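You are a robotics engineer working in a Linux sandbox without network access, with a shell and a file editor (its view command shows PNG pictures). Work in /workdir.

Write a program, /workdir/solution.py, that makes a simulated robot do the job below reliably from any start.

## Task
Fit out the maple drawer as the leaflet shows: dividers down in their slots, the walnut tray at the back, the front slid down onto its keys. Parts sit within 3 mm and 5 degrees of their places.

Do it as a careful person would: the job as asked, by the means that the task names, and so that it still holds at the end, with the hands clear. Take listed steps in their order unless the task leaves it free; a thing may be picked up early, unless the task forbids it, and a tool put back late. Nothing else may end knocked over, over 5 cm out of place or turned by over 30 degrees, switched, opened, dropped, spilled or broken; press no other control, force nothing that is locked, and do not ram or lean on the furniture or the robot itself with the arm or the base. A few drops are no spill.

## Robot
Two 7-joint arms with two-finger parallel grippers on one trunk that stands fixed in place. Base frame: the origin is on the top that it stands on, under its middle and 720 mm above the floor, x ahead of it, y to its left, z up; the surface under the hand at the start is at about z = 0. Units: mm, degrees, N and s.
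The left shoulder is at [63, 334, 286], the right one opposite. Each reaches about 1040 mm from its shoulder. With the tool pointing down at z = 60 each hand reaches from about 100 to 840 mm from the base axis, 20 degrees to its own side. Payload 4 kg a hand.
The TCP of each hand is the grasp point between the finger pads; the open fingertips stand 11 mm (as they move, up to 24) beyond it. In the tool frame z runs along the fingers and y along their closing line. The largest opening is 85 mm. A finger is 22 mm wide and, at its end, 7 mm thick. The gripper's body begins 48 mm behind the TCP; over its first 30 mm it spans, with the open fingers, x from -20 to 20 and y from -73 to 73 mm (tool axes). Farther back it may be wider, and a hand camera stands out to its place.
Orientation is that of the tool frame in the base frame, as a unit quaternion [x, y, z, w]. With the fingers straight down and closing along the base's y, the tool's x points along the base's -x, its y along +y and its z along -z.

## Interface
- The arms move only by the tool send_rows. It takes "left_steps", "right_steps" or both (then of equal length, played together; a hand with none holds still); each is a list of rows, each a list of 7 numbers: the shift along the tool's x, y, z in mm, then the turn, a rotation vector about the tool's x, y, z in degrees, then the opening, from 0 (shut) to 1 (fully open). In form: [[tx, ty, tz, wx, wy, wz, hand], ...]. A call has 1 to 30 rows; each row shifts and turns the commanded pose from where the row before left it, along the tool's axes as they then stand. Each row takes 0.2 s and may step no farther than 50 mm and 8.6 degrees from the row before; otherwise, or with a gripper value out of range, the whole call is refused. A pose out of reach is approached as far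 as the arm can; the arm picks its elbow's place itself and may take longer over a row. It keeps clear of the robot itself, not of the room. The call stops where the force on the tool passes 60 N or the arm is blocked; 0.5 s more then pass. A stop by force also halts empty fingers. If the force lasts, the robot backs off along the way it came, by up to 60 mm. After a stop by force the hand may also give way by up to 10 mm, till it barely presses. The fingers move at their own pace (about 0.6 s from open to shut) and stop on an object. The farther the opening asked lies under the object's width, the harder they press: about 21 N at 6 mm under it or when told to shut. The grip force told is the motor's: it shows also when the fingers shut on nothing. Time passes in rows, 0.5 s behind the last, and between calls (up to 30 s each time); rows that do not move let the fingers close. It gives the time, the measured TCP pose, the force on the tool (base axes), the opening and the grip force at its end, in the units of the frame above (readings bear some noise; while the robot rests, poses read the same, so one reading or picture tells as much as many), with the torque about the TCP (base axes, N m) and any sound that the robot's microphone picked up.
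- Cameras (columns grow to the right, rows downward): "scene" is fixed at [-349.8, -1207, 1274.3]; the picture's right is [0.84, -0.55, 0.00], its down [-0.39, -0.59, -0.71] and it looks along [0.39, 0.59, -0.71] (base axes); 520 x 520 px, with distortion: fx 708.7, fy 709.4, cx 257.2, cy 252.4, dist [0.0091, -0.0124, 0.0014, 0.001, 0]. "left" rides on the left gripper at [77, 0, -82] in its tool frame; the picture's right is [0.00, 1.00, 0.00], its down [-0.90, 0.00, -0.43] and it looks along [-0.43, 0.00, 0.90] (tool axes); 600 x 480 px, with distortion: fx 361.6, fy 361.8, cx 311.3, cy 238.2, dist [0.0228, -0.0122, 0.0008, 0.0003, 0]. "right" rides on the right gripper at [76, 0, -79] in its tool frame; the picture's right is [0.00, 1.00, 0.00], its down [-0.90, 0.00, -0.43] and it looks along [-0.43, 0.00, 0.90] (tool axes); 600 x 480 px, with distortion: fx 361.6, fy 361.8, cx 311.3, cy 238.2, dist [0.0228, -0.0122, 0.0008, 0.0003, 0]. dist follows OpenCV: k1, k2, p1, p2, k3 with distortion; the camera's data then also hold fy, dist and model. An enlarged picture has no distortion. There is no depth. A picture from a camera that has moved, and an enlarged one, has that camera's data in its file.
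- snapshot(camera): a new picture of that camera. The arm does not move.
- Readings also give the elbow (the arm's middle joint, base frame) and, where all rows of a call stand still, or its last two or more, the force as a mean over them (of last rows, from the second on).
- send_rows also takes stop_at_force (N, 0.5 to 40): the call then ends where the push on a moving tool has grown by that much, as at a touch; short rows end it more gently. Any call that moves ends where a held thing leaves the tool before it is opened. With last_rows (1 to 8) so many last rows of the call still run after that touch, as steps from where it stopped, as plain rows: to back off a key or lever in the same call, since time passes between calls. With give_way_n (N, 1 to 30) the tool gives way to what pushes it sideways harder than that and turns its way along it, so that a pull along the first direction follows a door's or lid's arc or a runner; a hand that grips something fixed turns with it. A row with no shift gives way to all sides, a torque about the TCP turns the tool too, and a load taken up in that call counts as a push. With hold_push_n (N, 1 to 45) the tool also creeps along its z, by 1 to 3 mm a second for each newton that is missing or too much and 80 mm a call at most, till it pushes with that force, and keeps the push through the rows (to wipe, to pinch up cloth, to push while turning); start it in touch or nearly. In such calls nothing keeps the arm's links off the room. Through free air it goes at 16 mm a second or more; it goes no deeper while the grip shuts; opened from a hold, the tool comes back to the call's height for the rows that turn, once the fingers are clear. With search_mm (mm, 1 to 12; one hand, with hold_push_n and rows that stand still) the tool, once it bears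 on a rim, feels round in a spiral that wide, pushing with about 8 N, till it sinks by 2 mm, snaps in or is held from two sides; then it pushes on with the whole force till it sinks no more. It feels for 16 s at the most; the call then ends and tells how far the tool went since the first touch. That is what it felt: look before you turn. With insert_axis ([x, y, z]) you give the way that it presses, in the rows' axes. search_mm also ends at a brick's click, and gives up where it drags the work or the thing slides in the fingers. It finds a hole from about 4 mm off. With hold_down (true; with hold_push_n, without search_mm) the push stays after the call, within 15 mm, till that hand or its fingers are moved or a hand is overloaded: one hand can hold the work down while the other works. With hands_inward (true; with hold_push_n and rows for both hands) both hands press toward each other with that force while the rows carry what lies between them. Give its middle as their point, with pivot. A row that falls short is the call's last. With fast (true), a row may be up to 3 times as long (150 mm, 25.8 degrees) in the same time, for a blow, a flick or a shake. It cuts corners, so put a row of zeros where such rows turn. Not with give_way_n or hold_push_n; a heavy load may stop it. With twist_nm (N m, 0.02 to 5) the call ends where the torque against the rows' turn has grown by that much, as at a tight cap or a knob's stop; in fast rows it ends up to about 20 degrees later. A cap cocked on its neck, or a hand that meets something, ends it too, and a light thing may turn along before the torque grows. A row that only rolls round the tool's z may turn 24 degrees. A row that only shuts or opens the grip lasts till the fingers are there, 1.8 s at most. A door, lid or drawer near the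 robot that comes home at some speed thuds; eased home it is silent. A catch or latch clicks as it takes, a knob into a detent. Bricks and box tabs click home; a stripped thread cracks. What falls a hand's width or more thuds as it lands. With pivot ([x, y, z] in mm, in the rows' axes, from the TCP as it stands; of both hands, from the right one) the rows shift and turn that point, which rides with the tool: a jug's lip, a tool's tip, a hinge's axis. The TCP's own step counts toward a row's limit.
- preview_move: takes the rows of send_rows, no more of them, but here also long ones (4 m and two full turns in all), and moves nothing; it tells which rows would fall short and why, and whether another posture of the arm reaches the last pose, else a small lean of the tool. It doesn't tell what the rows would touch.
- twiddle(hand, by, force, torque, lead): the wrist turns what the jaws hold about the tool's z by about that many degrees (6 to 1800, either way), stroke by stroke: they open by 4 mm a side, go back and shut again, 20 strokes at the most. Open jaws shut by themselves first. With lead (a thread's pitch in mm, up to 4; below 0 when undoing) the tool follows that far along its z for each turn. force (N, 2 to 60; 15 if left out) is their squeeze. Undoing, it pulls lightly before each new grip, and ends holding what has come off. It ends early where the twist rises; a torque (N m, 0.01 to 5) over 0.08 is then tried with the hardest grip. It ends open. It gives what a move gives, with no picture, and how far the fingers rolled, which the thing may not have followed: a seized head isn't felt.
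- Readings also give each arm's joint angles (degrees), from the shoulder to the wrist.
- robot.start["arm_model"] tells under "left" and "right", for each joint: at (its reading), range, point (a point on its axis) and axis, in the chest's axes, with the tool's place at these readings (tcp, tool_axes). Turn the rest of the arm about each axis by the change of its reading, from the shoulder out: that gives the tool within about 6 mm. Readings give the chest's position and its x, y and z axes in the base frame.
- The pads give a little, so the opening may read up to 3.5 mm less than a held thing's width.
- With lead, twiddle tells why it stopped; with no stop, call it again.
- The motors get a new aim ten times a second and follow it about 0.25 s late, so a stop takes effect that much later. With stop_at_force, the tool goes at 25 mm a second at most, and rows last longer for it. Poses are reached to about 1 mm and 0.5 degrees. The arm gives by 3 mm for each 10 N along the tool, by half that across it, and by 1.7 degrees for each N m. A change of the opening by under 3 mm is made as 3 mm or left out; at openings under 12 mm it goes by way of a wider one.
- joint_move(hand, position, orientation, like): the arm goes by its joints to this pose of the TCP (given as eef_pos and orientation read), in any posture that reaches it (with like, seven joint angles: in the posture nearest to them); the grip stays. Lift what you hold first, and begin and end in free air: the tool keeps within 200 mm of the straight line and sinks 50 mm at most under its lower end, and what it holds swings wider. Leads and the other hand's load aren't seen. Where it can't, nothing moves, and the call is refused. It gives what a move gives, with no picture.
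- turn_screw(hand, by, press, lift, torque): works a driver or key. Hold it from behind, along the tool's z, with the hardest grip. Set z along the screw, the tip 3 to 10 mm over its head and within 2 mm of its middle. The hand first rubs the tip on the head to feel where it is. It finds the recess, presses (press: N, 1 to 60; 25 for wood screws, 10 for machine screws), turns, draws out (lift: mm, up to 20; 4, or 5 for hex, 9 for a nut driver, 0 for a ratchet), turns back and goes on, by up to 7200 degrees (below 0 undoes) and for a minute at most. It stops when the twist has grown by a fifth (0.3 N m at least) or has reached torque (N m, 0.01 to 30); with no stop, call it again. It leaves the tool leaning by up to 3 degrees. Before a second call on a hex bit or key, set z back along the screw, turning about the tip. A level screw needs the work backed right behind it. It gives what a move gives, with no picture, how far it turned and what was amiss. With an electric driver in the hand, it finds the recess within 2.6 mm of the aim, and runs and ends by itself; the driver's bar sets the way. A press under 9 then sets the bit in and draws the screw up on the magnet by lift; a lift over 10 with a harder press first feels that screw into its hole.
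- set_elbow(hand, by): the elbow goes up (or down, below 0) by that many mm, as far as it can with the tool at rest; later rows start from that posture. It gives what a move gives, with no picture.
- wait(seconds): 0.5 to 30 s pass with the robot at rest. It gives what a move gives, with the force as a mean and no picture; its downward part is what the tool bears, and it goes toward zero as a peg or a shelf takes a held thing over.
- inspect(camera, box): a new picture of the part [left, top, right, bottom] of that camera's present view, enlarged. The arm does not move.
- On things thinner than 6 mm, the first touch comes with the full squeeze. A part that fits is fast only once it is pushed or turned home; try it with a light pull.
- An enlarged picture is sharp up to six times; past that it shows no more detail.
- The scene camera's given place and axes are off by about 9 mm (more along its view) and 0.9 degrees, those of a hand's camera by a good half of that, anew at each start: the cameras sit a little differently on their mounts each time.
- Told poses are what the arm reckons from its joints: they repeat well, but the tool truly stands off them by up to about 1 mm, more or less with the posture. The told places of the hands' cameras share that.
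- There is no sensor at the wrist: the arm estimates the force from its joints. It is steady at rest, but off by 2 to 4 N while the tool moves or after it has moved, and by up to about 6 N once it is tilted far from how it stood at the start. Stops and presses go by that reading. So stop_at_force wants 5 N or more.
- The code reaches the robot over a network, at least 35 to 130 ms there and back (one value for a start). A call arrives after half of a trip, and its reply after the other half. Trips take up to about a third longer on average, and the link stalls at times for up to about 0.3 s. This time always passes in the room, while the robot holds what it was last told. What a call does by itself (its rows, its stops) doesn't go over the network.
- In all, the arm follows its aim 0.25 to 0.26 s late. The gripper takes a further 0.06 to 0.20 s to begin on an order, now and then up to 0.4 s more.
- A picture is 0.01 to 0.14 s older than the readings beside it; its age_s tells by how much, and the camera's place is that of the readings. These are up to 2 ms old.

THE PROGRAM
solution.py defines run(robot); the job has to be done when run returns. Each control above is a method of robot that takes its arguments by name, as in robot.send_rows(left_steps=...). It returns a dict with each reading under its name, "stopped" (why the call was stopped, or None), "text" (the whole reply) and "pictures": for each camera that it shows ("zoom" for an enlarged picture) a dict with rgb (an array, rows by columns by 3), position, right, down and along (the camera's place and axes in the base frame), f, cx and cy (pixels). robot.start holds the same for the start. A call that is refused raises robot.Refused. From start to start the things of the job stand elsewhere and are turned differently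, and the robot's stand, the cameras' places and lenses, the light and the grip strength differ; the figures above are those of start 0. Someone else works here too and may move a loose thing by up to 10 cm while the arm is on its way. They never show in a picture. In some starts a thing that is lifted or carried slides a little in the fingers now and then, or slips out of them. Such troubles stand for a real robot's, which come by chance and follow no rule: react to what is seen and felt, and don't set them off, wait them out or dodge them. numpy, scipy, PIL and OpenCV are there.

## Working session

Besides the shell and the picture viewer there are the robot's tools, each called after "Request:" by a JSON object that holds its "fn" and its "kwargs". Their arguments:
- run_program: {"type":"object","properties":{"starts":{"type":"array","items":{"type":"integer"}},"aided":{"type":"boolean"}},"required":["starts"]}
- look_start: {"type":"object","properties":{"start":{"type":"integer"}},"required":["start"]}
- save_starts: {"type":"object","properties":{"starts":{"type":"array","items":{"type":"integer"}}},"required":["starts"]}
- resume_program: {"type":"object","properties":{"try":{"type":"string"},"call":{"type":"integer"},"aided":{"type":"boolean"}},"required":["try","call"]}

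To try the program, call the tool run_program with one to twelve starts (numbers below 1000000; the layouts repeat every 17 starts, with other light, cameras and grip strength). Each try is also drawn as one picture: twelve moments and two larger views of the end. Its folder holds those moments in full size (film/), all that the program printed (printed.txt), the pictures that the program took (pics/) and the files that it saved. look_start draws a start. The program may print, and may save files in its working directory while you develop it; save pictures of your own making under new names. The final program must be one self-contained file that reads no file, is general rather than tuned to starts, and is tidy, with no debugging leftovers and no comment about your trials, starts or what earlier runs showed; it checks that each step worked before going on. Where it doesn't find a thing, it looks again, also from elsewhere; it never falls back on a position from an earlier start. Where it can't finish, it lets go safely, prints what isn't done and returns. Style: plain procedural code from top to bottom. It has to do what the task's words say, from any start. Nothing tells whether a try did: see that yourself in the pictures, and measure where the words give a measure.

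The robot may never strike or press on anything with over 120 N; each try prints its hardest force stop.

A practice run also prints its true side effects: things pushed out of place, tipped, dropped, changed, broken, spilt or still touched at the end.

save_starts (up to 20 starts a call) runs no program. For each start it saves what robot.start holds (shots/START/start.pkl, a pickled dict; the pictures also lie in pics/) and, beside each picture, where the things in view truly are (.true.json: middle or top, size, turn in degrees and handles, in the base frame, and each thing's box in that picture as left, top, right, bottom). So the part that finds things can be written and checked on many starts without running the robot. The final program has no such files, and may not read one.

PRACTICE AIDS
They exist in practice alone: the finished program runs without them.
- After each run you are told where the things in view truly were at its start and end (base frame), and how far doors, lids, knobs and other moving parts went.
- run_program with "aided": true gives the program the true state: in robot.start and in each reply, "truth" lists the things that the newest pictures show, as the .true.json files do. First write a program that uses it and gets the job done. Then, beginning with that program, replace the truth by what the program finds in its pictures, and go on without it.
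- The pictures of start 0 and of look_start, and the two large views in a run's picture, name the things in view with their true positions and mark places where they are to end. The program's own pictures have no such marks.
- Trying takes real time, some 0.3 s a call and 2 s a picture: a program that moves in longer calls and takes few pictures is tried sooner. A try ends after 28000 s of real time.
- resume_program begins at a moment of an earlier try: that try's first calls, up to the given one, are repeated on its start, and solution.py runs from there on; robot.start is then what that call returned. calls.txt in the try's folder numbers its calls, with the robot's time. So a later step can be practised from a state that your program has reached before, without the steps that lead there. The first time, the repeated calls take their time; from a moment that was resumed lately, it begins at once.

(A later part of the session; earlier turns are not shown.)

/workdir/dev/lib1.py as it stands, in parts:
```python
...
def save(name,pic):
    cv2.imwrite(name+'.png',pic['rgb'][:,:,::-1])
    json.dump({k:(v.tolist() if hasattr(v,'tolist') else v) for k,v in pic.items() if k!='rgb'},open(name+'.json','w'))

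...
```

```bash
cd /workdir; cat src/f_job.py; python3 - <<'E'
from PIL import Image, ImageDraw
d='runs/024_start213/pics/'
names=['327_right','337_right','339_right','346_right','353_right','362_right','369_right','378_right','385_right','393_right','401_right','410_right']
W,H=450,360
im=Image.new('RGB',(W*4,H*3))
for i,n in enumerate(names):
    p=Image.open(d+n+'.png').convert('RGB').resize((W,H)); ImageDraw.Draw(p).text((5,5),n,fill=(255,255,0)); im.paste(p,(i%4*W,i//4*H))
im.save('/tmp/m213.png')
E
```

```text
# ---------------------------------------------------------------- the job

# How far above its seat a part meets the mouth of a slot, a notch or a key.
MOUTHS = {'long': (77,), 'cross': (77, 20), 'middle': (40, 20), 'side': (77, 40, 20),
          'tray': (37,), 'slat': (28,), 'front': (70,)}
# The front is let go before the inner finger meets the box, and pushed the rest of the way.
STOP_SHORT = {'front': 13}


def drag(job, thing, way):
    """Take the box or the tray by a wall, and slide it along on what bears it."""
    place, (length, width, _), wall = place_of(thing), thing.shape.size, 12 if thing is job.box else 8
    hand = free_hand(job, place[:3, 3] - 150 * way / norm(way))
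    others = obstacles(job) + [LEAFLET]
    poses = [place @ shift(rz=side) @ shift(along, (wall - span) / 2, tip(wall) - 16, rz=turn) @ DOWN
             for side, span in zip(range(0, 360, 90), (width, length) * 2)
             for along in (0, -33, 33) for turn in (0, 180)]
    grip = min(poses, key=lambda pose: strain(hand, pose) + posture(hand, pose).turn / 50
               + norm(np.cross(pose[:3, 3] - place[:3, 3], way / norm(way))) / 10
               + 20 * max(0, 2 - clearance(carry(pose, gripper_outline(wall + 14)), others)))
    hand.opening = wall + 14
    travel(job, hand, shift(z=110) @ grip)
    if still_there(job, [look(job, hand)], thing):
        grip = place_of(thing) @ inv(place) @ grip
        move(job, hand, shift(z=25) @ grip)
        if move(job, hand, grip, stop_at_force=12):
            set_fingers(job, hand, 0)
            move(job, hand, shift(*way) @ grip, 3, 2, stop_at_force=25)
            put(thing, shift(*(measured(job, hand) - grip)[:2, 3]) @ place_of(thing))
        let_go(job, hand, thing, wall + 14)
    spot = job.box.pose[:3, 3]
    travel(job, hand, within_reach(hand, view_pose(spot, bearing(hand, spot) + 180, 340)))
    views = [look(job, hand)]
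    if not still_there(job, views, job.box):
        find_box(job, hand)
    elif thing is not job.box:
        see_tray(job, views, thing)


def make_room(job):
    """Slide the box a little if the hand would not fit between it and a rack, or the front not before it."""
    box = job.box
    waiting = [t for t in job.things if t.parent is None and not t.lost and t is not box]
    racked = [t for t in waiting
              if t.shape.size[1] == 6 and abs(t.pose[2, 3] - 6 - t.shape.size[2]) < 3 and t.pose[2, 2] > 0.99]
    fingers = [carry(t.pose @ shift(z=tip(6) - 14) @ DOWN, gripper_outline(15)[:-60]) for t in racked]
    fingers = np.vstack(fingers + [[(0, 0, 999)]])
    front = carry(box.pose @ FRONT_SEAT, [(x, y, -100) for x in np.linspace(-155, 155, 32) for y in (-13, 8)])
    walls = carry(box.pose, block_shape([((-150, -131, -80), (150, 125, -70))], 10).points)
    solids = [(t.shape.blocks, t.pose) for t in waiting] + job.racks + [LEAFLET]

    def shortfall(way):
        rooms = (clearance(fingers - way, [(box.shape.blocks, box.pose)]), clearance(front + way, job.racks))
        return sum(max(0, 2.5 - room) for room in rooms) + max(0, -clearance(walls + way, solids)) / 3

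    if shortfall(np.zeros(3)) > 1:
        way = min(level_ways(range(4, 45, 4)), key=lambda way: norm(way) + 20 * shortfall(way))
        log('room', shortfall(np.zeros(3)), way, shortfall(way)) #dev
        if shortfall(way) < shortfall(np.zeros(3)) - 1:
            drag(job, box, way * (1 + 3 / norm(way)))


def line_up(job, hand, thing, parent):
    """See in one picture how the part sits in the hand and where the box stands. Tells whether that is found."""
    views = [look(job, hand)]
    true_held(job, views[-1], thing) #dev
    if thing.width == 6:
        refit(job, views, thing, (0, 1, 0, 0, 0, 0.5), (0.03, 1, 0.03, 0.02, 0.02, 0.5))
    if not still_there(job, views, job.box):
        return False
    if parent is not job.box:
        see_tray(job, views, parent)
    return True


def sway(kind, row, height):
    """A small to and fro of a part at this height over its seat; it keeps off a wall till it is past its rim."""
    side, along, twist = np.sin(2 * np.pi * row / np.array([8, 10, 13]))
    x, y = 1.1 * along, 1.2 * side
    if kind == 'front':
        return shift(1.8 * along, 1.3 + 0.6 * side)
    if kind == 'side':
        x += np.interp(height, (10, 16, 24, 30, 66, 73), (0, 0.7, 0.7, 0, 0, -1))
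    if kind == 'tray':
        y = np.interp(height, (22, 32), (0.5, -2.5)) + 0.4 * side
    return shift(x, y, rz=np.degrees(1.44 * twist / SHAPES[kind].size[0]))


def lower(job, hand, thing, goal):
    """Let a part down, swaying all the while and slowly at each mouth. Gives the height left above its seat."""
    mouths, end = MOUTHS[thing.kind], STOP_SHORT.get(thing.kind, -1.5)
    heights = [mouths[0] + 4]
    while heights[-1] > end:
        heights.append(max(end, heights[-1] - (0.33 if any(abs(heights[-1] - mouth) < 4 for mouth in mouths) else 1.5)))
    facing = shift(rz=0 if goal[:3, 1] @ job.box.pose[:3, 1] > 0 or thing.kind != 'tray' else 180)
    poses = []
    for row, z in enumerate(heights + [end] * 2):
        aside = numbers(facing @ sway(thing.kind, row, z) @ facing) * min(1, (z - end) / 6)
        poses.append(goal @ shift(z=z) @ shift(*aside) @ inv(thing.pose))
    follow(job, hand, poses, stop_at_force=12)
    log('LOWERED', 1, numbers(inv(goal) @ measured(job, hand) @ thing.pose), told(job, hand, 'ft_force')) #dev
    return (inv(goal) @ measured(job, hand) @ thing.pose)[2, 3] - end


def insert(job, hand, thing, parent, seats):
    """Carry a part over its seat, line it up and let it down. Gives the seat where it was let go, if it was."""
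    entry, aside = MOUTHS[thing.kind][0], -6 * (thing.kind == 'front')
    seat = min(seats, key=lambda seat: seat_cost(job, hand, thing, inv(thing.pose), thing.width, parent, seat))

    def over(height, y=aside):
        return place_of(parent) @ seat @ shift(0, y, height) @ inv(thing.pose)

    hover = 110 + thing.shape.size[2] - (place_of(parent) @ seat)[2, 3]
    arrived = travel(job, hand, over(hover))
    job.jams += 2 * (not arrived)
    if not (holding(job, hand, thing) and arrived and line_up(job, hand, thing, parent)):
        return None
    before = thing.pose
    if not watch(job, hand, thing, parent) and job.jams:
        job.jams += 2
        return None
    slide = numbers(inv(before) @ thing.pose)
    if norm(slide[3:]) > 30:
        return None
    if job.jams and abs(slide[4]) > 3:
        job.bias = np.clip(job.bias + 0.6 * np.sign(slide[4]), -1.5, 1.5)
    goal = place_of(parent) @ seat
    move(job, hand, over(hover))
    move(job, hand, over(entry + 7), 5, 2, stop_at_force=12)
    if not holding(job, hand, thing) or not line_up(job, hand, thing, parent):
        return None
    moved = numbers(inv(goal) @ place_of(parent) @ seat)
    log('moved', moved) #dev
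    across = moved * [0, 1, 0, 0, 0, 1] * (thing.width == 6)
    if norm(moved[:3]) < 5 and lower(job, hand, thing, goal @ shift(*across) @ shift(job.bias)) < 7.5:
        if not holding(job, hand, thing):
            return None
        let_go(job, hand, thing, thing.width + 7)
        return seat
    job.jams += 1
    if holding(job, hand, thing):
        move(job, hand, shift(z=hover - (inv(goal) @ place_of(thing))[2, 3]) @ hand.pose, 5, stop_at_force=25)
        holding(job, hand, thing)
    return None


def push_home(job, hand, place):
    """Push a part down with the shut fingertips on the middle of its top."""
    set_fingers(job, hand, 0)
    pose = min([place @ shift(z=tip(0), rz=turn) @ DOWN for turn in (0, 180)], key=lambda pose: norm(pose - hand.pose))
    move(job, hand, shift(z=25) @ pose)
    move(job, hand, shift(z=-6) @ pose, 3, 2, stop_at_force=18)
    log('pushed', numbers(inv(pose) @ measured(job, hand)), told(job, hand, 'ft_force')) #dev
    move(job, hand, shift(z=40) @ pose, 15)


def look_at_seat(job, hand, thing, parent, seat):
    """Look at a part that was let go from both sides; it is lost if it doesn't show near its seat."""
    thing.pose, views = place_of(parent) @ seat, []
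    above = shift(z=40 + 0.35 * thing.shape.size[0]) @ hand.pose
    for side in (-60, 60):
        move(job, hand, within_reach(hand, above @ shift(y=side)), rest=2)
        views.append(look(job, hand))
    still_there(job, views, job.box)
    if parent is not job.box:
        see_tray(job, views, parent)
    thing.pose = place_of(parent) @ seat
    thing.lost = refit(job, views, thing, (1, 1, 4, 0, 3, 0.5), (1, 1, 5, 0.5, 3, 0.5)) < GOOD_SCORE


def seat_taken(thing, parent, seats):
    """The seat that a part is in, if any. It can stand too high, but not too low."""
    corners = corners_of(thing.shape.blocks)
    for seat in seats:
        gaps = carry(inv(place_of(parent) @ seat) @ place_of(thing), corners) - corners
        if np.abs(gaps[:, :2]).max() < 3 and -4 < gaps[:, 2].mean() < 2.2 and gaps[:, 2].max() < 3.5:
            return seat
    return None


def well_held(job, hand, thing, parent, seats):
    """Whether a part is held by its faces, from its top and near its middle, and so that the arm can seat it."""
    grip = inv(thing.pose)
    central = abs(carry(grip, [0, 0, 20])[0]) < min(48, thing.shape.size[0] / 4 + 6)
    cost = min(seat_cost(job, hand, thing, grip, thing.width, parent, seat) for seat in seats)
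    return abs(grip[1, 1]) > 0.9 and grip[2, 2] < -0.4 and central and cost <= 60


def fit_part(job, thing, parent, seats):
    """Bring a part into one of the seats, whatever befalls it on the way."""
    # For this part: poses of the hand that failed, places where it was gone for, mishaps while it is held,
    # and the shift along its length that these have called for.
    job.failed, job.tried, job.jams, job.bias = [], [], 0, 0
    for _ in range(40):
        hand = next((hand for hand in job.hands if thing.parent is hand), None)
        if job.box.lost:
            find_box(job, hand or free_hand(job, job.box.pose[:3, 3]))
            make_room(job)
        elif hand is None and any(t.lost for t in job.things):
            search(job, thing if thing.lost else next(t for t in job.things if t.lost))
        elif hand is None:
            seat = seat_taken(thing, parent, seats)
            if seat is not None:
                thing.parent, thing.pose, thing.seated = parent, seat, True
                return
            job.tried.append(middle_of(thing))
            plan = choose_grip(job, job.hands, thing, parent, seats)
            if plan is None or (thing.tumbled and tries_at(job, middle_of(thing)) == 3):
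                nudge(job, thing, better_way(job, thing, parent, seats))
                continue
            park(job, plan.hand.other)
            thing.lost = not (pick(job, thing, plan) and lift(job, plan.hand, thing))
            if not thing.lost:
                job.tried = []
            tried(job, thing) #dev
        elif job.jams > 3:
            set_down(job, hand, thing)
        elif not well_held(job, hand, thing, parent, seats):
            hand_over(job, thing, parent, seats)
        else:
            park(job, hand.other)
            seat = insert(job, hand, thing, parent, seats)
            if seat is not None:
                if thing.kind in STOP_SHORT:
                    push_home(job, hand, place_of(parent) @ seat)
                look_at_seat(job, hand, thing, parent, seat)
    raise RuntimeError(f'a {thing.kind} part does not go into its place')


# The leaflet's steps: the part, what it goes into, and the seats that it may take.
STEPS = ([('long', 'box', [shift(x, 0, -37, rz=90)]) for x in (-46, 46)]
         + [('cross', 'box', both_ways(shift(0, y, -37))) for y in (64, 12)]
         + [('middle', 'box', both_ways(shift(0, -70, -37)))]
         + [('side', 'box', [shift(92.3, -40, -37), shift(-92.3, -40, -37, rz=180)])] * 2
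         + [('tray', 'box', both_ways(TRAY_SEAT))]
         + [('slat', 'tray', [seat for x in (-65.8, 0, 65.8) for seat in both_ways(shift(x, rz=90))])] * 3
         + [('front', 'box', [FRONT_SEAT])])


def steps_left(job):
    return STEPS[sum(t.seated for t in job.things):]


def assemble(job):
    for kind, into, seats in steps_left(job):
        log('=====', kind); checkpoint(job) #dev
        thing = next(t for t in job.things if t.kind == kind and not t.seated)
        parent = next(t for t in job.things if t.kind == into)
        taken = [t.pose[:3, 3] for t in job.things if t.parent is parent]
        make_room(job)
        fit_part(job, thing, parent, [seat for seat in seats if all(norm(seat[:3, 3] - spot) > 20 for spot in taken)])
        if into == 'tray' and parent.pose[1, 3] < TRAY_SEAT[1, 3] - 1.5:
            log('room tray', numbers(parent.pose)) #dev
            drag(job, parent, job.box.pose[:3, 1] * (TRAY_SEAT[1, 3] + 0.7 - parent.pose[1, 3]))


def run(robot):
    left, right = new_hand('left', 1), new_hand('right', -1)
    left.other, right.other = right, left
    job = SimpleNamespace(robot=robot, reply=robot.start, hands=[left, right], things=[], racks=[],
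                          failed=[], tried=[], jams=0, bias=0)
    job.box = new_thing(job, 'box', shift(350, 0, 85), lost=True)
    for hand in job.hands:
        hand.pose = measured(job, hand)
        if 'STATE' not in globals(): #dev
         unwind(job, hand)
    job = resumed(job) #dev
    try:
        if not job.racks: #dev
         take_stock(job)
        assemble(job)
    except (RuntimeError, ValueError, robot.Refused) as trouble:
        print(f'Stopped: {trouble}. Not fitted:', ', '.join(kind for kind, _, _ in steps_left(job)))
        log(traceback.format_exc()) #dev
    for hand in job.hands:
        for thing in job.things:
            if thing.parent is hand:
                set_down(job, hand, thing)
        park(job, hand)
```

View /tmp/m213.png

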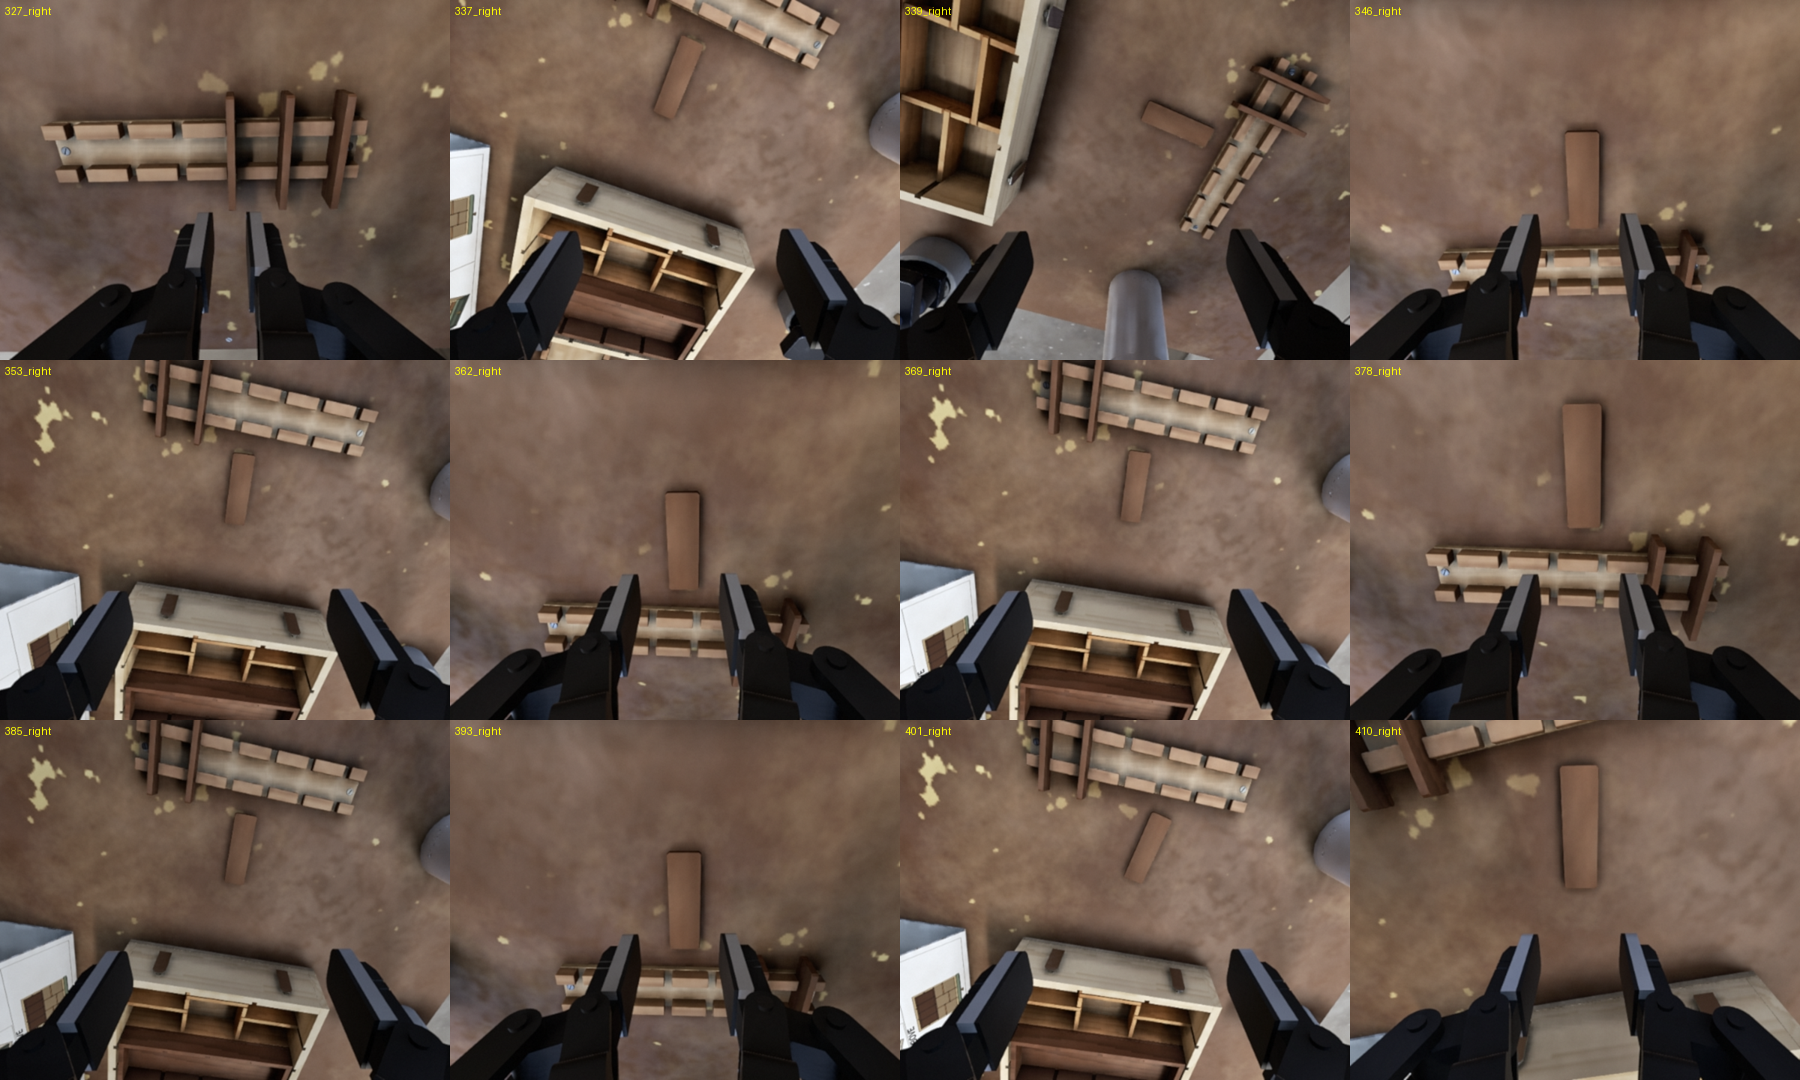

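```bash
cd /workdir; cp solution.py /tmp/final_v6.py; cp solution.py dev/final_v6.py; sed -n 1,60p src/e_taking.py; cat > solution.py <<'E'
import numpy as np
def show(tag, r):
    print('-----', tag)
    print(r['text'][:1500])
    for t in r.get('truth', []) or []:
        if 'slat' in str(t): print(t)
def run(robot):
    show('start', robot.start)
    r = robot.snapshot(camera='right'); show('snap', r)
    r = robot.send_rows(right_steps=[[0,0,0,0,0,0,0]]*2); show('close', r)
    r = robot.snapshot(camera='right'); show('snap', r)
    r = robot.snapshot(camera='scene')
E
```

```text
# ---------------------------------------------------------------- taking a part

def holds(thing):
    """Where the fingers can take a part: a pose on it (z inward, y across), the width there, offsets, depths."""
    length, width, height = thing.shape.size
    offsets = np.arange(8, length / 2 - 9, 8 if length < 100 else 16)
    offsets = np.r_[0, offsets, -offsets]
    if thing.kind == 'tray':
        return [(shift(y=y) @ DOWN, 8, offsets, range(10, 22, 2)) for y in (-48, 48)]
    if thing.kind == 'front':
        found = [(shift(0, -32, -52.5, rx=-90) @ shift(rz=turn), 22, [0], (14, 10)) for turn in range(0, 180, 30)]
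        edge, width, depths = shift(y=-3), 22, (14, 22, 30)
    else:
        found = [(shift(0, 3 * side, -height / 2, rx=90 * side), height, offsets, (3.5, 5, 10)) for side in (-1, 1)]
        edge, depths = np.eye(4), range(10, 22, 2)
    return found + [(edge @ DOWN, width, offsets, depths), (edge @ shift(z=-height), width, offsets, depths[::2])] + [
        (edge @ shift(end * length / 2, 0, -height / 2, ry=-90 * end), width, [0], depths[::2]) for end in (-1, 1)]


def grips(thing):
    """Ways to take a part as it lies, the best first. Only a grip on its top, near the middle, is fit to seat it."""
    place, found = thing.pose if thing.parent is None else np.eye(4), []
    leans = {lean: shift(ry=lean) for lean in range(-60, 61, 5)}
    for hold, width, offsets, depths in holds(thing):
        _, across, inward = -(place @ hold)[2, :3]
        slope = -np.degrees(np.arctan2(across, inward)) if inward > -0.5 and abs(across) > 0.05 else 0
        for roll, lean, turn in product({0, *np.clip([slope / 2, slope], -35, 35)}, leans, (np.eye(4), HALF_TURN)):
            slant, finish = shift(rx=roll), turn @ leans[lean] @ shift(z=-tip(width))
            tilt = np.degrees(np.arccos(np.clip(-(place @ hold @ slant @ finish)[2, 2], -1, 1)))
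            if tilt > 70 or (abs(lean) > 25 and tilt > abs(lean) - 1):
                continue
            for offset, depth in product(offsets, depths):
                at, sunk = hold @ frame(np.eye(3), [offset, 0, 0]), frame(np.eye(3), [0, 0, depth]) @ finish
                fit = hold[2, 2] < -0.9 and abs(offset) <= min(40, thing.shape.size[0] / 4)
                cost = abs(offset) / 3 if fit else 45 + abs(abs(offset) - 36) / 2
                cost += tilt / 4 + abs(lean) / 4 + abs(roll) / 2 - depth
                deeper = frame(np.eye(3), [0, 0, width / 2 * abs(np.sin(np.radians(roll)))])
                found.append(SimpleNamespace(cost=cost, fit=fit, width=width, opening=width + 9 + abs(roll) / 3,
                                             reach=at @ slant @ deeper @ sunk, grip=at @ sunk))
    return sorted(found, key=lambda option: option.cost)


def way_back(pose):
    """The steepest way in which open fingers come off what they straddle."""
    way = np.array([0, 0, 1]) - pose[2, 1] * pose[:3, 1]
    return way / norm(way) if pose[2, 2] < -0.8 else -pose[:3, 2]


def seat_cost(job, hand, thing, grip, width, parent, seat):
    """What it costs to seat a part that is held in this way; infinite where the hand has no room."""
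    final = place_of(parent) @ seat @ shift(z=STOP_SHORT.get(thing.kind, 0)) @ grip
    room = clearance(carry(final, gripper_outline(width + 6)), obstacles(job, thing) + job.racks + [LEAFLET])
    effort = strain(hand, final) + strain(hand, shift(z=110) @ final) + posture(hand, final).turn / 100
    return effort + 5 * max(0, 3 - room) if room > 0.5 else np.inf


def choose_grip(job, hands, thing, parent, seats, every=1):
    """The hand and the grip that reach a part with ease and have room; None if there is none."""
```

Request:
{"fn": "resume_program", "kwargs": {"try": "024_start213", "call": 302, "aided": true}}

```text
start 213: the program ran to its end; ended at 693 s after 4 calls; force stops 1, the hardest at 60 N; side effects: drawer slat0 is still touched; picture: runs/025_start213/film.png
truly, at the start (base frame, mm): maple drawer box middle [328.0, 47.0, 43.0], turned 0.0 degrees; long divider middle [355.0, 200.0, 26.0], turned 0.0 degrees; long divider middle [355.0, 290.0, 26.0], turned 0.0 degrees; cross divider middle [355.0, 245.0, 26.0], turned 0.0 degrees; cross divider middle [355.0, 335.0, 26.0], turned 0.0 degrees; side divider middle [240.0, -365.0, 26.0], turned -90.0 degrees; side divider middle [326.0, -365.0, 26.0], turned -90.0 degrees; middle divider middle [283.0, -365.0, 26.0], turned -90.0 degrees; walnut top tray middle [300.0, -193.0, 17.0], turned -7.0 degrees; walnut slat middle [369.0, -365.0, 20.0], turned -90.0 degrees; walnut slat middle [412.0, -365.0, 20.0], turned -90.0 degrees; walnut slat middle [455.0, -365.0, 20.0], turned -90.0 degrees; sage drawer front middle [355.0, 413.0, 59.0], turned 180.0 degrees; drawer leaflet middle [657.0, 121.0, 133.0], turned -89.0 degrees
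truly, at the end (base frame, mm): maple drawer box middle [328.0, 28.0, 43.0], turned 0.0 degrees; long divider middle [282.0, 30.0, 28.0], turned 90.0 degrees; long divider middle [373.0, 31.0, 28.0], turned 90.0 degrees; cross divider middle [328.0, 95.0, 28.0], turned 0.0 degrees; cross divider middle [328.0, 43.0, 28.0], turned 0.0 degrees; side divider middle [420.0, -9.0, 28.0], turned 0.0 degrees; side divider middle [236.0, -10.0, 28.0], turned 180.0 degrees; middle divider middle [328.0, -39.0, 28.0], turned 0.0 degrees; walnut top tray middle [327.0, 91.0, 65.0], turned 0.0 degrees; walnut slat middle [354.0, -268.0, 3.0], turned -86.0 degrees; walnut slat middle [412.0, -365.0, 20.0], turned -90.0 degrees; walnut slat middle [455.0, -365.0, 20.0], turned -90.0 degrees; sage drawer front middle [355.0, 413.0, 59.0], turned 180.0 degrees
, 'yaw': -90.0, 'tilt': 0, 'foot_top_z': [6.0, 34.0]}
{'name': 'walnut slat', 'centre': [455.0, -365.0, 20.0], 'size': [95.0, 6.0, 28.0], 'yaw': -90.0, 'tilt': 0, 'foot_top_z': [6.0, 34.0]}
----- snap
taken
{'name': 'walnut slat', 'centre': [361.0, -268.0, 3.0], 'size': [95.0, 6.0, 28.0], 'yaw': -91.0, 'tilt': 90, 'foot_top_z': [0.0, 6.0]}
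{'name': 'walnut slat', 'centre': [412.0, -365.0, 20.0], 'size': [95.0, 6.0, 28.0], 'yaw': -90.0, 'tilt': 0, 'foot_top_z': [6.0, 34.0]}
{'name': 'walnut slat', 'centre': [455.0, -365.0, 20.0], 'size': [95.0, 6.0, 28.0], 'yaw': -90.0, 'tilt': 0, 'foot_top_z': [6.0, 34.0]}
----- close
t: 692.7
left_eef_pos: [199.1, 570.7, 289.8]
left_orientation: [0.597, 0.754, -0.172, 0.216]
left_ft_force: [0.3, -0.9, 0.0]
left_mean force: [0.58, -1.06, 0.08]
left_ft_torque: [0.09, 0.29, -0.05]
left_opening: 85.2
left_grip_force: 0.1
left_joint angles: [-74.4, 17.8, 2.0, 97.5, -14.4, 93.8, -24.0]
left_elbow: [88.9, 455.0, 685.9]
right_eef_pos: [362.2, -235.6, 29.7]
right_orientation: [0.714, 0.7, 0.002, 0.002]
right_ft_force: [0.6, 4.1, 7.5]
right_mean force: [-0.96, 2.04, 4.71]
right_ft_torque: [-0.34, 0.22, 0.17]
right_opening: 0.0
right_grip_force: 23.9
right_joint angles: [10.0, 33.1, -9.7, 130.8, 18.6, 17.0, 52.9]
right_elbow: [285.9, -296.0, 638.9]
right joints allow a turn about the tool's z of: [320.0, -180.0]
chest position: [-0.0, 0.0, 285.8]
chest axes: [[1.0, 0.0, 0.0001], [0.0, 1.0, -0.0001], [-0.0001, 0.0001, 1.0]]
stops so far: 1, the hardest at 60 N
stopped in row 1 (right hand): the force on the tool passed its limit at 60 N (the readings are from after the stop); the commanded pose is now the measured one
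{'name': 'walnut slat', 'centre': [354.0, -268.0, 3.0], 'size': [95.0, 6.0, 28.0], 'yaw': -86.0, 'tilt': 90, 'foot_top_z': [0.0, 6.0]}
{'name': 'walnut slat', 'centre': [412.0, -365.0, 20.0], 'size': [95.0, 6.0, 28.0], 'yaw': -90.0, 'tilt': 0, 'foot_top_z': [6.0, 34.0]}
{'name': 'walnut slat', 'centre': [455.0, -365.0, 20.0], 'size': [95.0, 6.0, 28.0], 'yaw': -90.0, 'tilt': 0, 'foot_top_z': [6.0, 34.0]}
----- snap
taken
{'name': 'walnut slat', 'centre': [354.0, -268.0, 3.0], 'size': [95.0, 6.0, 28.0], 'yaw': -86.0, 'tilt': 90, 'foot_top_z': [0.0, 6.0]}
{'name': 'walnut slat', 'centre': [412.0, -365.0, 20.0], 'size': [95.0, 6.0, 28.0], 'yaw': -90.0, 'tilt': 0, 'foot_top_z': [6.0, 34.0]}
{'name': 'walnut slat', 'centre': [455.0, -365.0, 20.0], 'size': [95.0, 6.0, 28.0], 'yaw': -90.0, 'tilt': 0, 'foot_top_z': [6.0, 34.0]}
```

```bash
cd /workdir; cp dev/final_v6.py solution.py; md5sum solution.py; head -60 runs/025_start213/printed.txt; ls runs/025_start213/pics
```

```text
ebf41b0d9da13519941be693530efdec  solution.py
----- start
t: 691.7
left_eef_pos: [199.1, 570.7, 289.8]
left_orientation: [0.597, 0.754, -0.172, 0.216]
left_ft_force: [0.6, -1.1, 0.0]
left_mean force: [0.58, -1.08, 0.06]
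left_ft_torque: [0.14, 0.33, -0.07]
left_opening: 85.2
left_grip_force: 0.0
left_joint angles: [-74.4, 17.8, 2.0, 97.5, -14.4, 93.8, -24.0]
left_elbow: [88.9, 455.0, 685.9]
right_eef_pos: [361.7, -236.0, 27.1]
right_orientation: [0.714, 0.7, 0.002, 0.002]
right_ft_force: [-0.5, 2.2, -0.8]
right_mean force: [-0.24, 2.01, -0.68]
right_ft_torque: [-0.3, 0.0, 0.31]
right_opening: 37.2
right_grip_force: 0.0
right_joint angles: [10.2, 33.6, -9.3, 130.9, 18.8, 16.5, 52.9]
right_elbow: [288.9, -294.0, 636.8]
right joints allow a turn about the tool's z of: [320.0, -180.0]
chest position: [-0.0, 0.0, 285.8]
chest axes: [[1.0, 0.0, 0.0], [0.0, 1.0, 0.0], [0.0, 0.0, 1.0]]
{'name': 'walnut slat', 'centre': [361.0, -268.0, 3.0], 'size': [95.0, 6.0, 28.0], 'yaw': -91.0, 'tilt': 90, 'foot_top_z': [0.0, 6.0]}
{'name': 'walnut slat', 'centre': [412.0, -365.0, 20.0], 'size': [95.0, 6.0, 28.0], 'yaw': -90.0, 'tilt': 0, 'foot_top_z': [6.0, 34.0]}
{'name': 'walnut slat', 'centre': [455.0, -365.0, 20.0], 'size': [95.0, 6.0, 28.0], 'yaw': -90.0, 'tilt': 0, 'foot_top_z': [6.0, 34.0]}
----- snap
taken
{'name': 'walnut slat', 'centre': [361.0, -268.0, 3.0], 'size': [95.0, 6.0, 28.0], 'yaw': -91.0, 'tilt': 90, 'foot_top_z': [0.0, 6.0]}
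{'name': 'walnut slat', 'centre': [412.0, -365.0, 20.0], 'size': [95.0, 6.0, 28.0], 'yaw': -90.0, 'tilt': 0, 'foot_top_z': [6.0, 34.0]}
{'name': 'walnut slat', 'centre': [455.0, -365.0, 20.0], 'size': [95.0, 6.0, 28.0], 'yaw': -90.0, 'tilt': 0, 'foot_top_z': [6.0, 34.0]}
----- close
t: 692.7
left_eef_pos: [199.1, 570.7, 289.8]
left_orientation: [0.597, 0.754, -0.172, 0.216]
left_ft_force: [0.3, -0.9, 0.0]
left_mean force: [0.58, -1.06, 0.08]
left_ft_torque: [0.09, 0.29, -0.05]
left_opening: 85.2
left_grip_force: 0.1
left_joint angles: [-74.4, 17.8, 2.0, 97.5, -14.4, 93.8, -24.0]
left_elbow: [88.9, 455.0, 685.9]
right_eef_pos: [362.2, -235.6, 29.7]
right_orientation: [0.714, 0.7, 0.002, 0.002]
right_ft_force: [0.6, 4.1, 7.5]
right_mean force: [-0.96, 2.04, 4.71]
right_ft_torque: [-0.34, 0.22, 0.17]
right_opening: 0.0
right_grip_force: 23.9
right_joint angles: [10.0, 33.1, -9.7, 130.8, 18.6, 17.0, 52.9]
right_elbow: [285.9, -296.0, 638.9]
right joints allow a turn about the tool's z of: [320.0, -180.0]
chest position: [-0.0, 0.0, 285.8]
chest axes: [[1.0, 0.0, 0.0001], [0.0, 1.0, -0.0001], [-0.0001, 0.0001, 1.0]]
stops so far: 1, the hardest at 60 N
stopped in row 1 (right hand): the force on the tool passed its limit at 60 N (the readings are from after the stop); the commanded pose is now the measured one
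{'name': 'walnut slat', 'centre': [354.0, -268.0, 3.0], 'size': [95.0, 6.0, 28.0], 'yaw': -86.0, 'tilt': 90, 'foot_top_z': [0.0, 6.0]}
{'name': 'walnut slat', 'centre': [412.0, -365.0, 20.0], 'size': [95.0, 6.0, 28.0], 'yaw': -90.0, 'tilt': 0, 'foot_top_z': [6.0, 34.0]}
{'name': 'walnut slat', 'centre': [455.0, -365.0, 20.0], 'size': [95.0, 6.0, 28.0], 'yaw': -90.0, 'tilt': 0, 'foot_top_z': [6.0, 34.0]}
----- snap
350_right.json
350_right.png
352_right.json
352_right.png
353_scene.json
353_scene.png
```

```bash
cd /workdir; python3 - <<'E'
from PIL import Image
ims=[Image.open(f'runs/024_start{s}/film.png').convert('RGB').crop((0,0,1280,600)) for s in (211,212,215)]
im=Image.new('RGB',(1280,1800))
for i,p in enumerate(ims): im.paste(p,(0,600*i))
im.save('/tmp/m3.png')
E
for s in 204 211 212 214 215; do echo "== $s"; awk '{c=$4; sub("send_rows","r",c); sub("snapshot","S",c); sub("inspect","Z",c); sub("joint_move","J",c); printf "%s", c} END{print ""}' runs/024_start$s/calls.txt; done
```

```text
== 204
rrJrrSrSrSrSrSrSrJrSrSrSrSrSrSrrSrSrSrSrSrSrSrSrSrSrSrSrrSrSrSrSrSrrrrrSrZrZrrSrrrrrrSrSrrSrrrrrSrZrZrrSrrrrrrSrSrrrrrJrSrrrrrrrJrSrZrrZrrSrrrrrrrSrSrrJrrrSrrrrrrSrZrrZrrSrrrrrrrSrSrrrSrrrrrSrJrZrJrZrrSrrrrrrSrSrJrrrJrSrrrrrSrZrZrrSrrrrrrrSrSrrrJrSrrrrrSrZrZrrSrrrrrrrSrSrrSrrrrrrSrZrrJrZrrSrrrrrSrSrrJrrSrrrrrSrZrJrZrrSrrrrrSrSrrJrrSrrrrrSrrJrZrrZrrSrrrrrSrSrJrrSrrrrrSrrJrZrrZrrSrrrrrSrSrrSrrrrrSrZrZrrSrrrrrrrrrSrSrJrr
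== 211
JrrrrSrSrSrSrSrSrJrSrSrSrSrSrSrrJrrSrSrSrSrSrSrSrSrSrSrSrSrSrSrSrSrSrrrrrrrSrSrrrrrSrZrZrrSrrrrrrSrSrrSrrrrrSrZrJrZrrSrrrrrrSrSrrrrJrSrrrrrrrrrJrrSrSrSrSrSrrrrrZrSrSrrrrrrrSrZrZrrSrrrrrrrSrSrrrJrSrrrrrSrZrZrrSrrrrrrrSrSrrrJrSrrrrrSrZrZrrSrrrrrrSrSrrSrrrrrSrZrZrrSrrrrrrrSrZrZrrSrrrrrrrSrSrrrSrrrrrSrZrZrrSrrrrrrrSrSrJrrrSrrrrrrSrZrZrrSrrrrrSrSrrrSrrrrrrJrSrZrZrrSrrrrrSrSrrSrrrrrSrZrZrrSrrrrrSrSrrSrrrrrSrZrZrrSrrrrrSrSrrJrrSrrrrrSrZrZrrSrrrrrrrrrSrSrr
== 212
JrrrrSrSrSrSrSrJrSrSrSrSrSrSrSrrJrrSrSrSrSrSrSrSrSrSrSrSrSrrSrSrSrSrSrrrrrrrSrSrrrrrSrZrZrrSrrrrrrSrSrrSrrrrrSrZrZrrSrrrrrrSrSrrSrrrrrSrZrZrrSrrrrrrrSrSrrSrrrrrSrZrZrrSrrrrrrrSrSrrSrrrrrrrJrSrZrJrZrrSrrrrrrSrSrrrrJrSrrrrrrSrZrZrrSrrrrrrrSrSrrrJrSrrrrrrJrSrZrJrZrrSrrrrrrrSrSrrrSrrrrrSrZrJrZrrSrrrrrSrSrrSrrrrrrJrSrZrJrZrrSrrrrrSrSrrSrrrrrSrZrJrZrrSrrrrrSrSrrSrrrrrSrZrZrrSrrrrrSrSrJrrSrrrrrSrZrZrrSrrrrrrrrrSrSrrSrrrrrSrZrZrrSrrrrrrrrrSrSrr
== 214
JrrrSrSrSrSrSrJrSrSrSrSrSrSrSrrrSrSrSrSrSrSrSrSrSrSrSrSrrJrSrrrrrSrZrZrrSrrrrrrSrSrJrrSrrrrrSrZrZrrSrrrrrrSrSrrSrrrrrrrSrSrSrSrSrrrrrSrJrZrJrZrrSrrrrrrrSrSrrSrrrrrSrZrZrrSrrrrrrrSrSrrrSrrrrrrSrZrJrZrrSrrrrrrSrSrrrSrrrrrrSrZrZrrSrrrrrrrSrSrrrJrSrrrrrrJrSrZrJrZrrSrrrrrrrSrSrrJrrSrrrrrSrJrZrZrrSrrrrrSrSrrrJrSrrrrrSrZrrZrrSrrrrrSrSrrrSrrrrrSrZrJrZrrSrrrrrSrSrJrrSrrrrrSrZrZrrSrrrrrSrSrrSrrrrrrrJrSrZrZrrSrrrrrrrrrSrSrrJrrJr
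== 215
JrrJrrSrSrSrSrSrSrJrSrSrSrSrSrSrrrSrSrSrSrSrSrSrSrSrSrSrSrSrrrrrrrSrSrrrrrSrZrZrrSrrrrrrSrSrrSrrrrrSrZrZrrSrrrrrrSrSrrrrJrSrrrrrrrJrSrZrZrrSrrrrrrrSrSrrSrrrrrrrJrSrZrZrrSrrrrrrrSrSrrSrrrrrrrrrSrSrSrSrSrrrrrrZrSrSrrrrrrrSrZrZrrSrrrrrrSrSrrSrrrrrrrrSrSrSrSrrSrrrrrZrSrSrrrrrrrSrZrZrrSrrrrrrrSrSrrSrrrrrSrSrSrSrSrrrrrSrZrZrrSrrrrrrrSrSrrSrrrrrrSrZrZrrSrrrrrSrSrrSrrrrrSrZrZrrSrrrrrSrSrrSrrrrrrrSrSrrrrrrJrSrZrJrZrrSrrrrrSrSrrrSrrrrrSrrZrrZrrSrrrrrSrSrrJrrSrrrrrSrZrZrrSrrrrrrrrrSrSrr
```

View /tmp/m3.png

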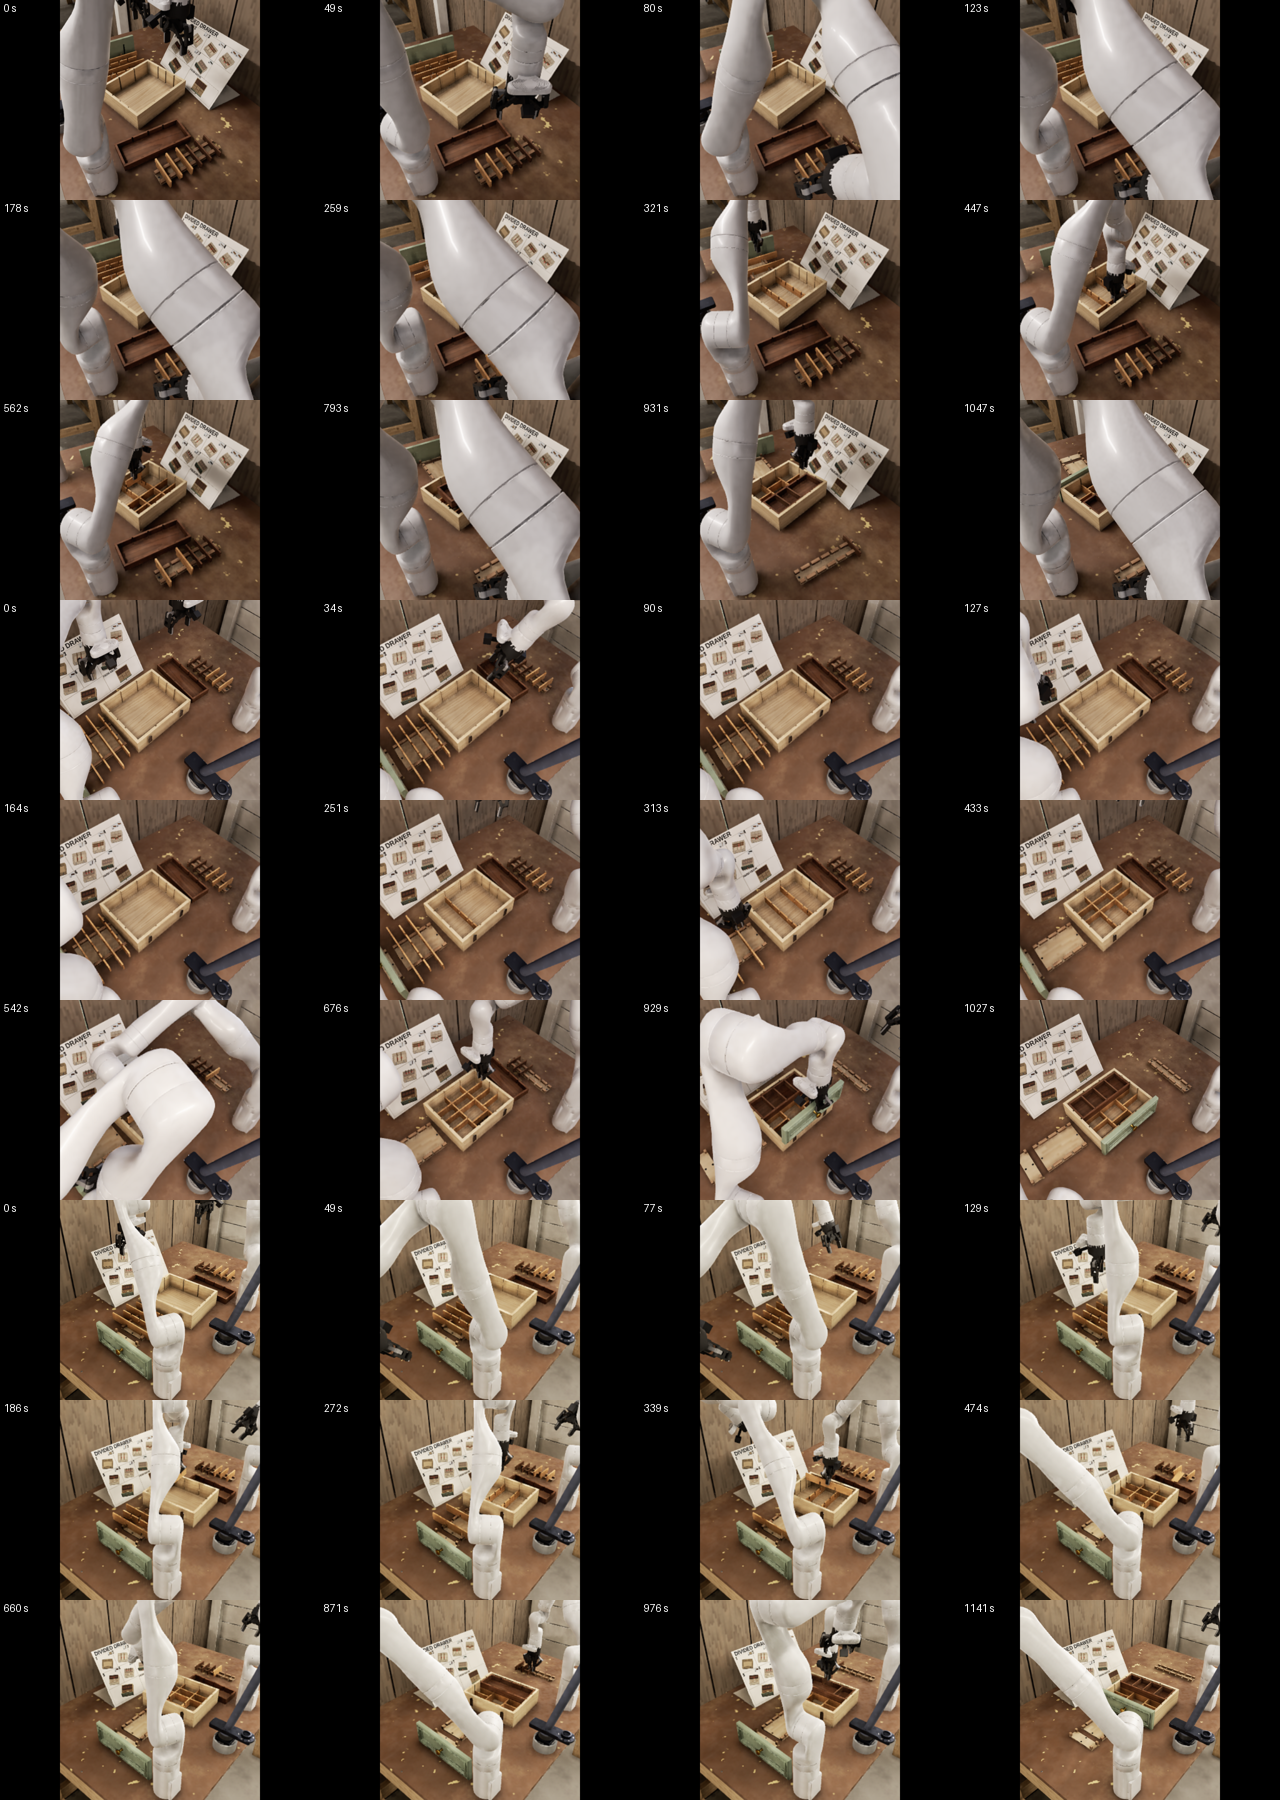

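```bash
cd /workdir; cat > solution.py <<'E'
import numpy as np
def show(tag, r):
    print(tag, r['right_eef_pos'], r['right_ft_force'], r.get('right_mean force'), r['right_opening'], r['right_grip_force'], (r['stopped'] or '')[:80],
          [(t['centre'], t['yaw'], t['tilt']) for t in r.get('truth', []) or [] if 'slat' in t['name']][:1])
def run(robot):
    def go(dz, n, o, **k):
        return robot.send_rows(right_steps=[[0,0,dz/n,0,0,0,o/85]]*n+[[0,0,0,0,0,0,o/85]]*2, **k)
    show('start', robot.start)
    for i in range(8):
        show(f'down {i+1}', go(1,1,37))
    show('up', go(-8,4,37))
    r = go(12,6,37,stop_at_force=8); show('touch', r)
    r = go(0,1,37); show('rest', r)
    r = go(-1.5,1,37); show('back', r)
    r = go(0,1,0); show('close', r)
    show('snap', {**r, **robot.snapshot(camera='right')} if False else r)
    r = go(-30,6,0); show('lift', r)
    robot.snapshot(camera='right')
    r = go(30,6,0); show('lower', r)
    r = go(0,1,37); show('open', r)
    r = go(2.5,2,37); show('deeper', r)
    r = go(0,1,0); show('close', r)
    r = go(-30,6,0); show('lift', r)
    r = go(26,6,0); show('lower', r)
    r = go(0,1,37); show('open', r)
    r = go(-30,6,37); show('up', r)
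    print(r['text'])
E
```

```text
(no output)
```

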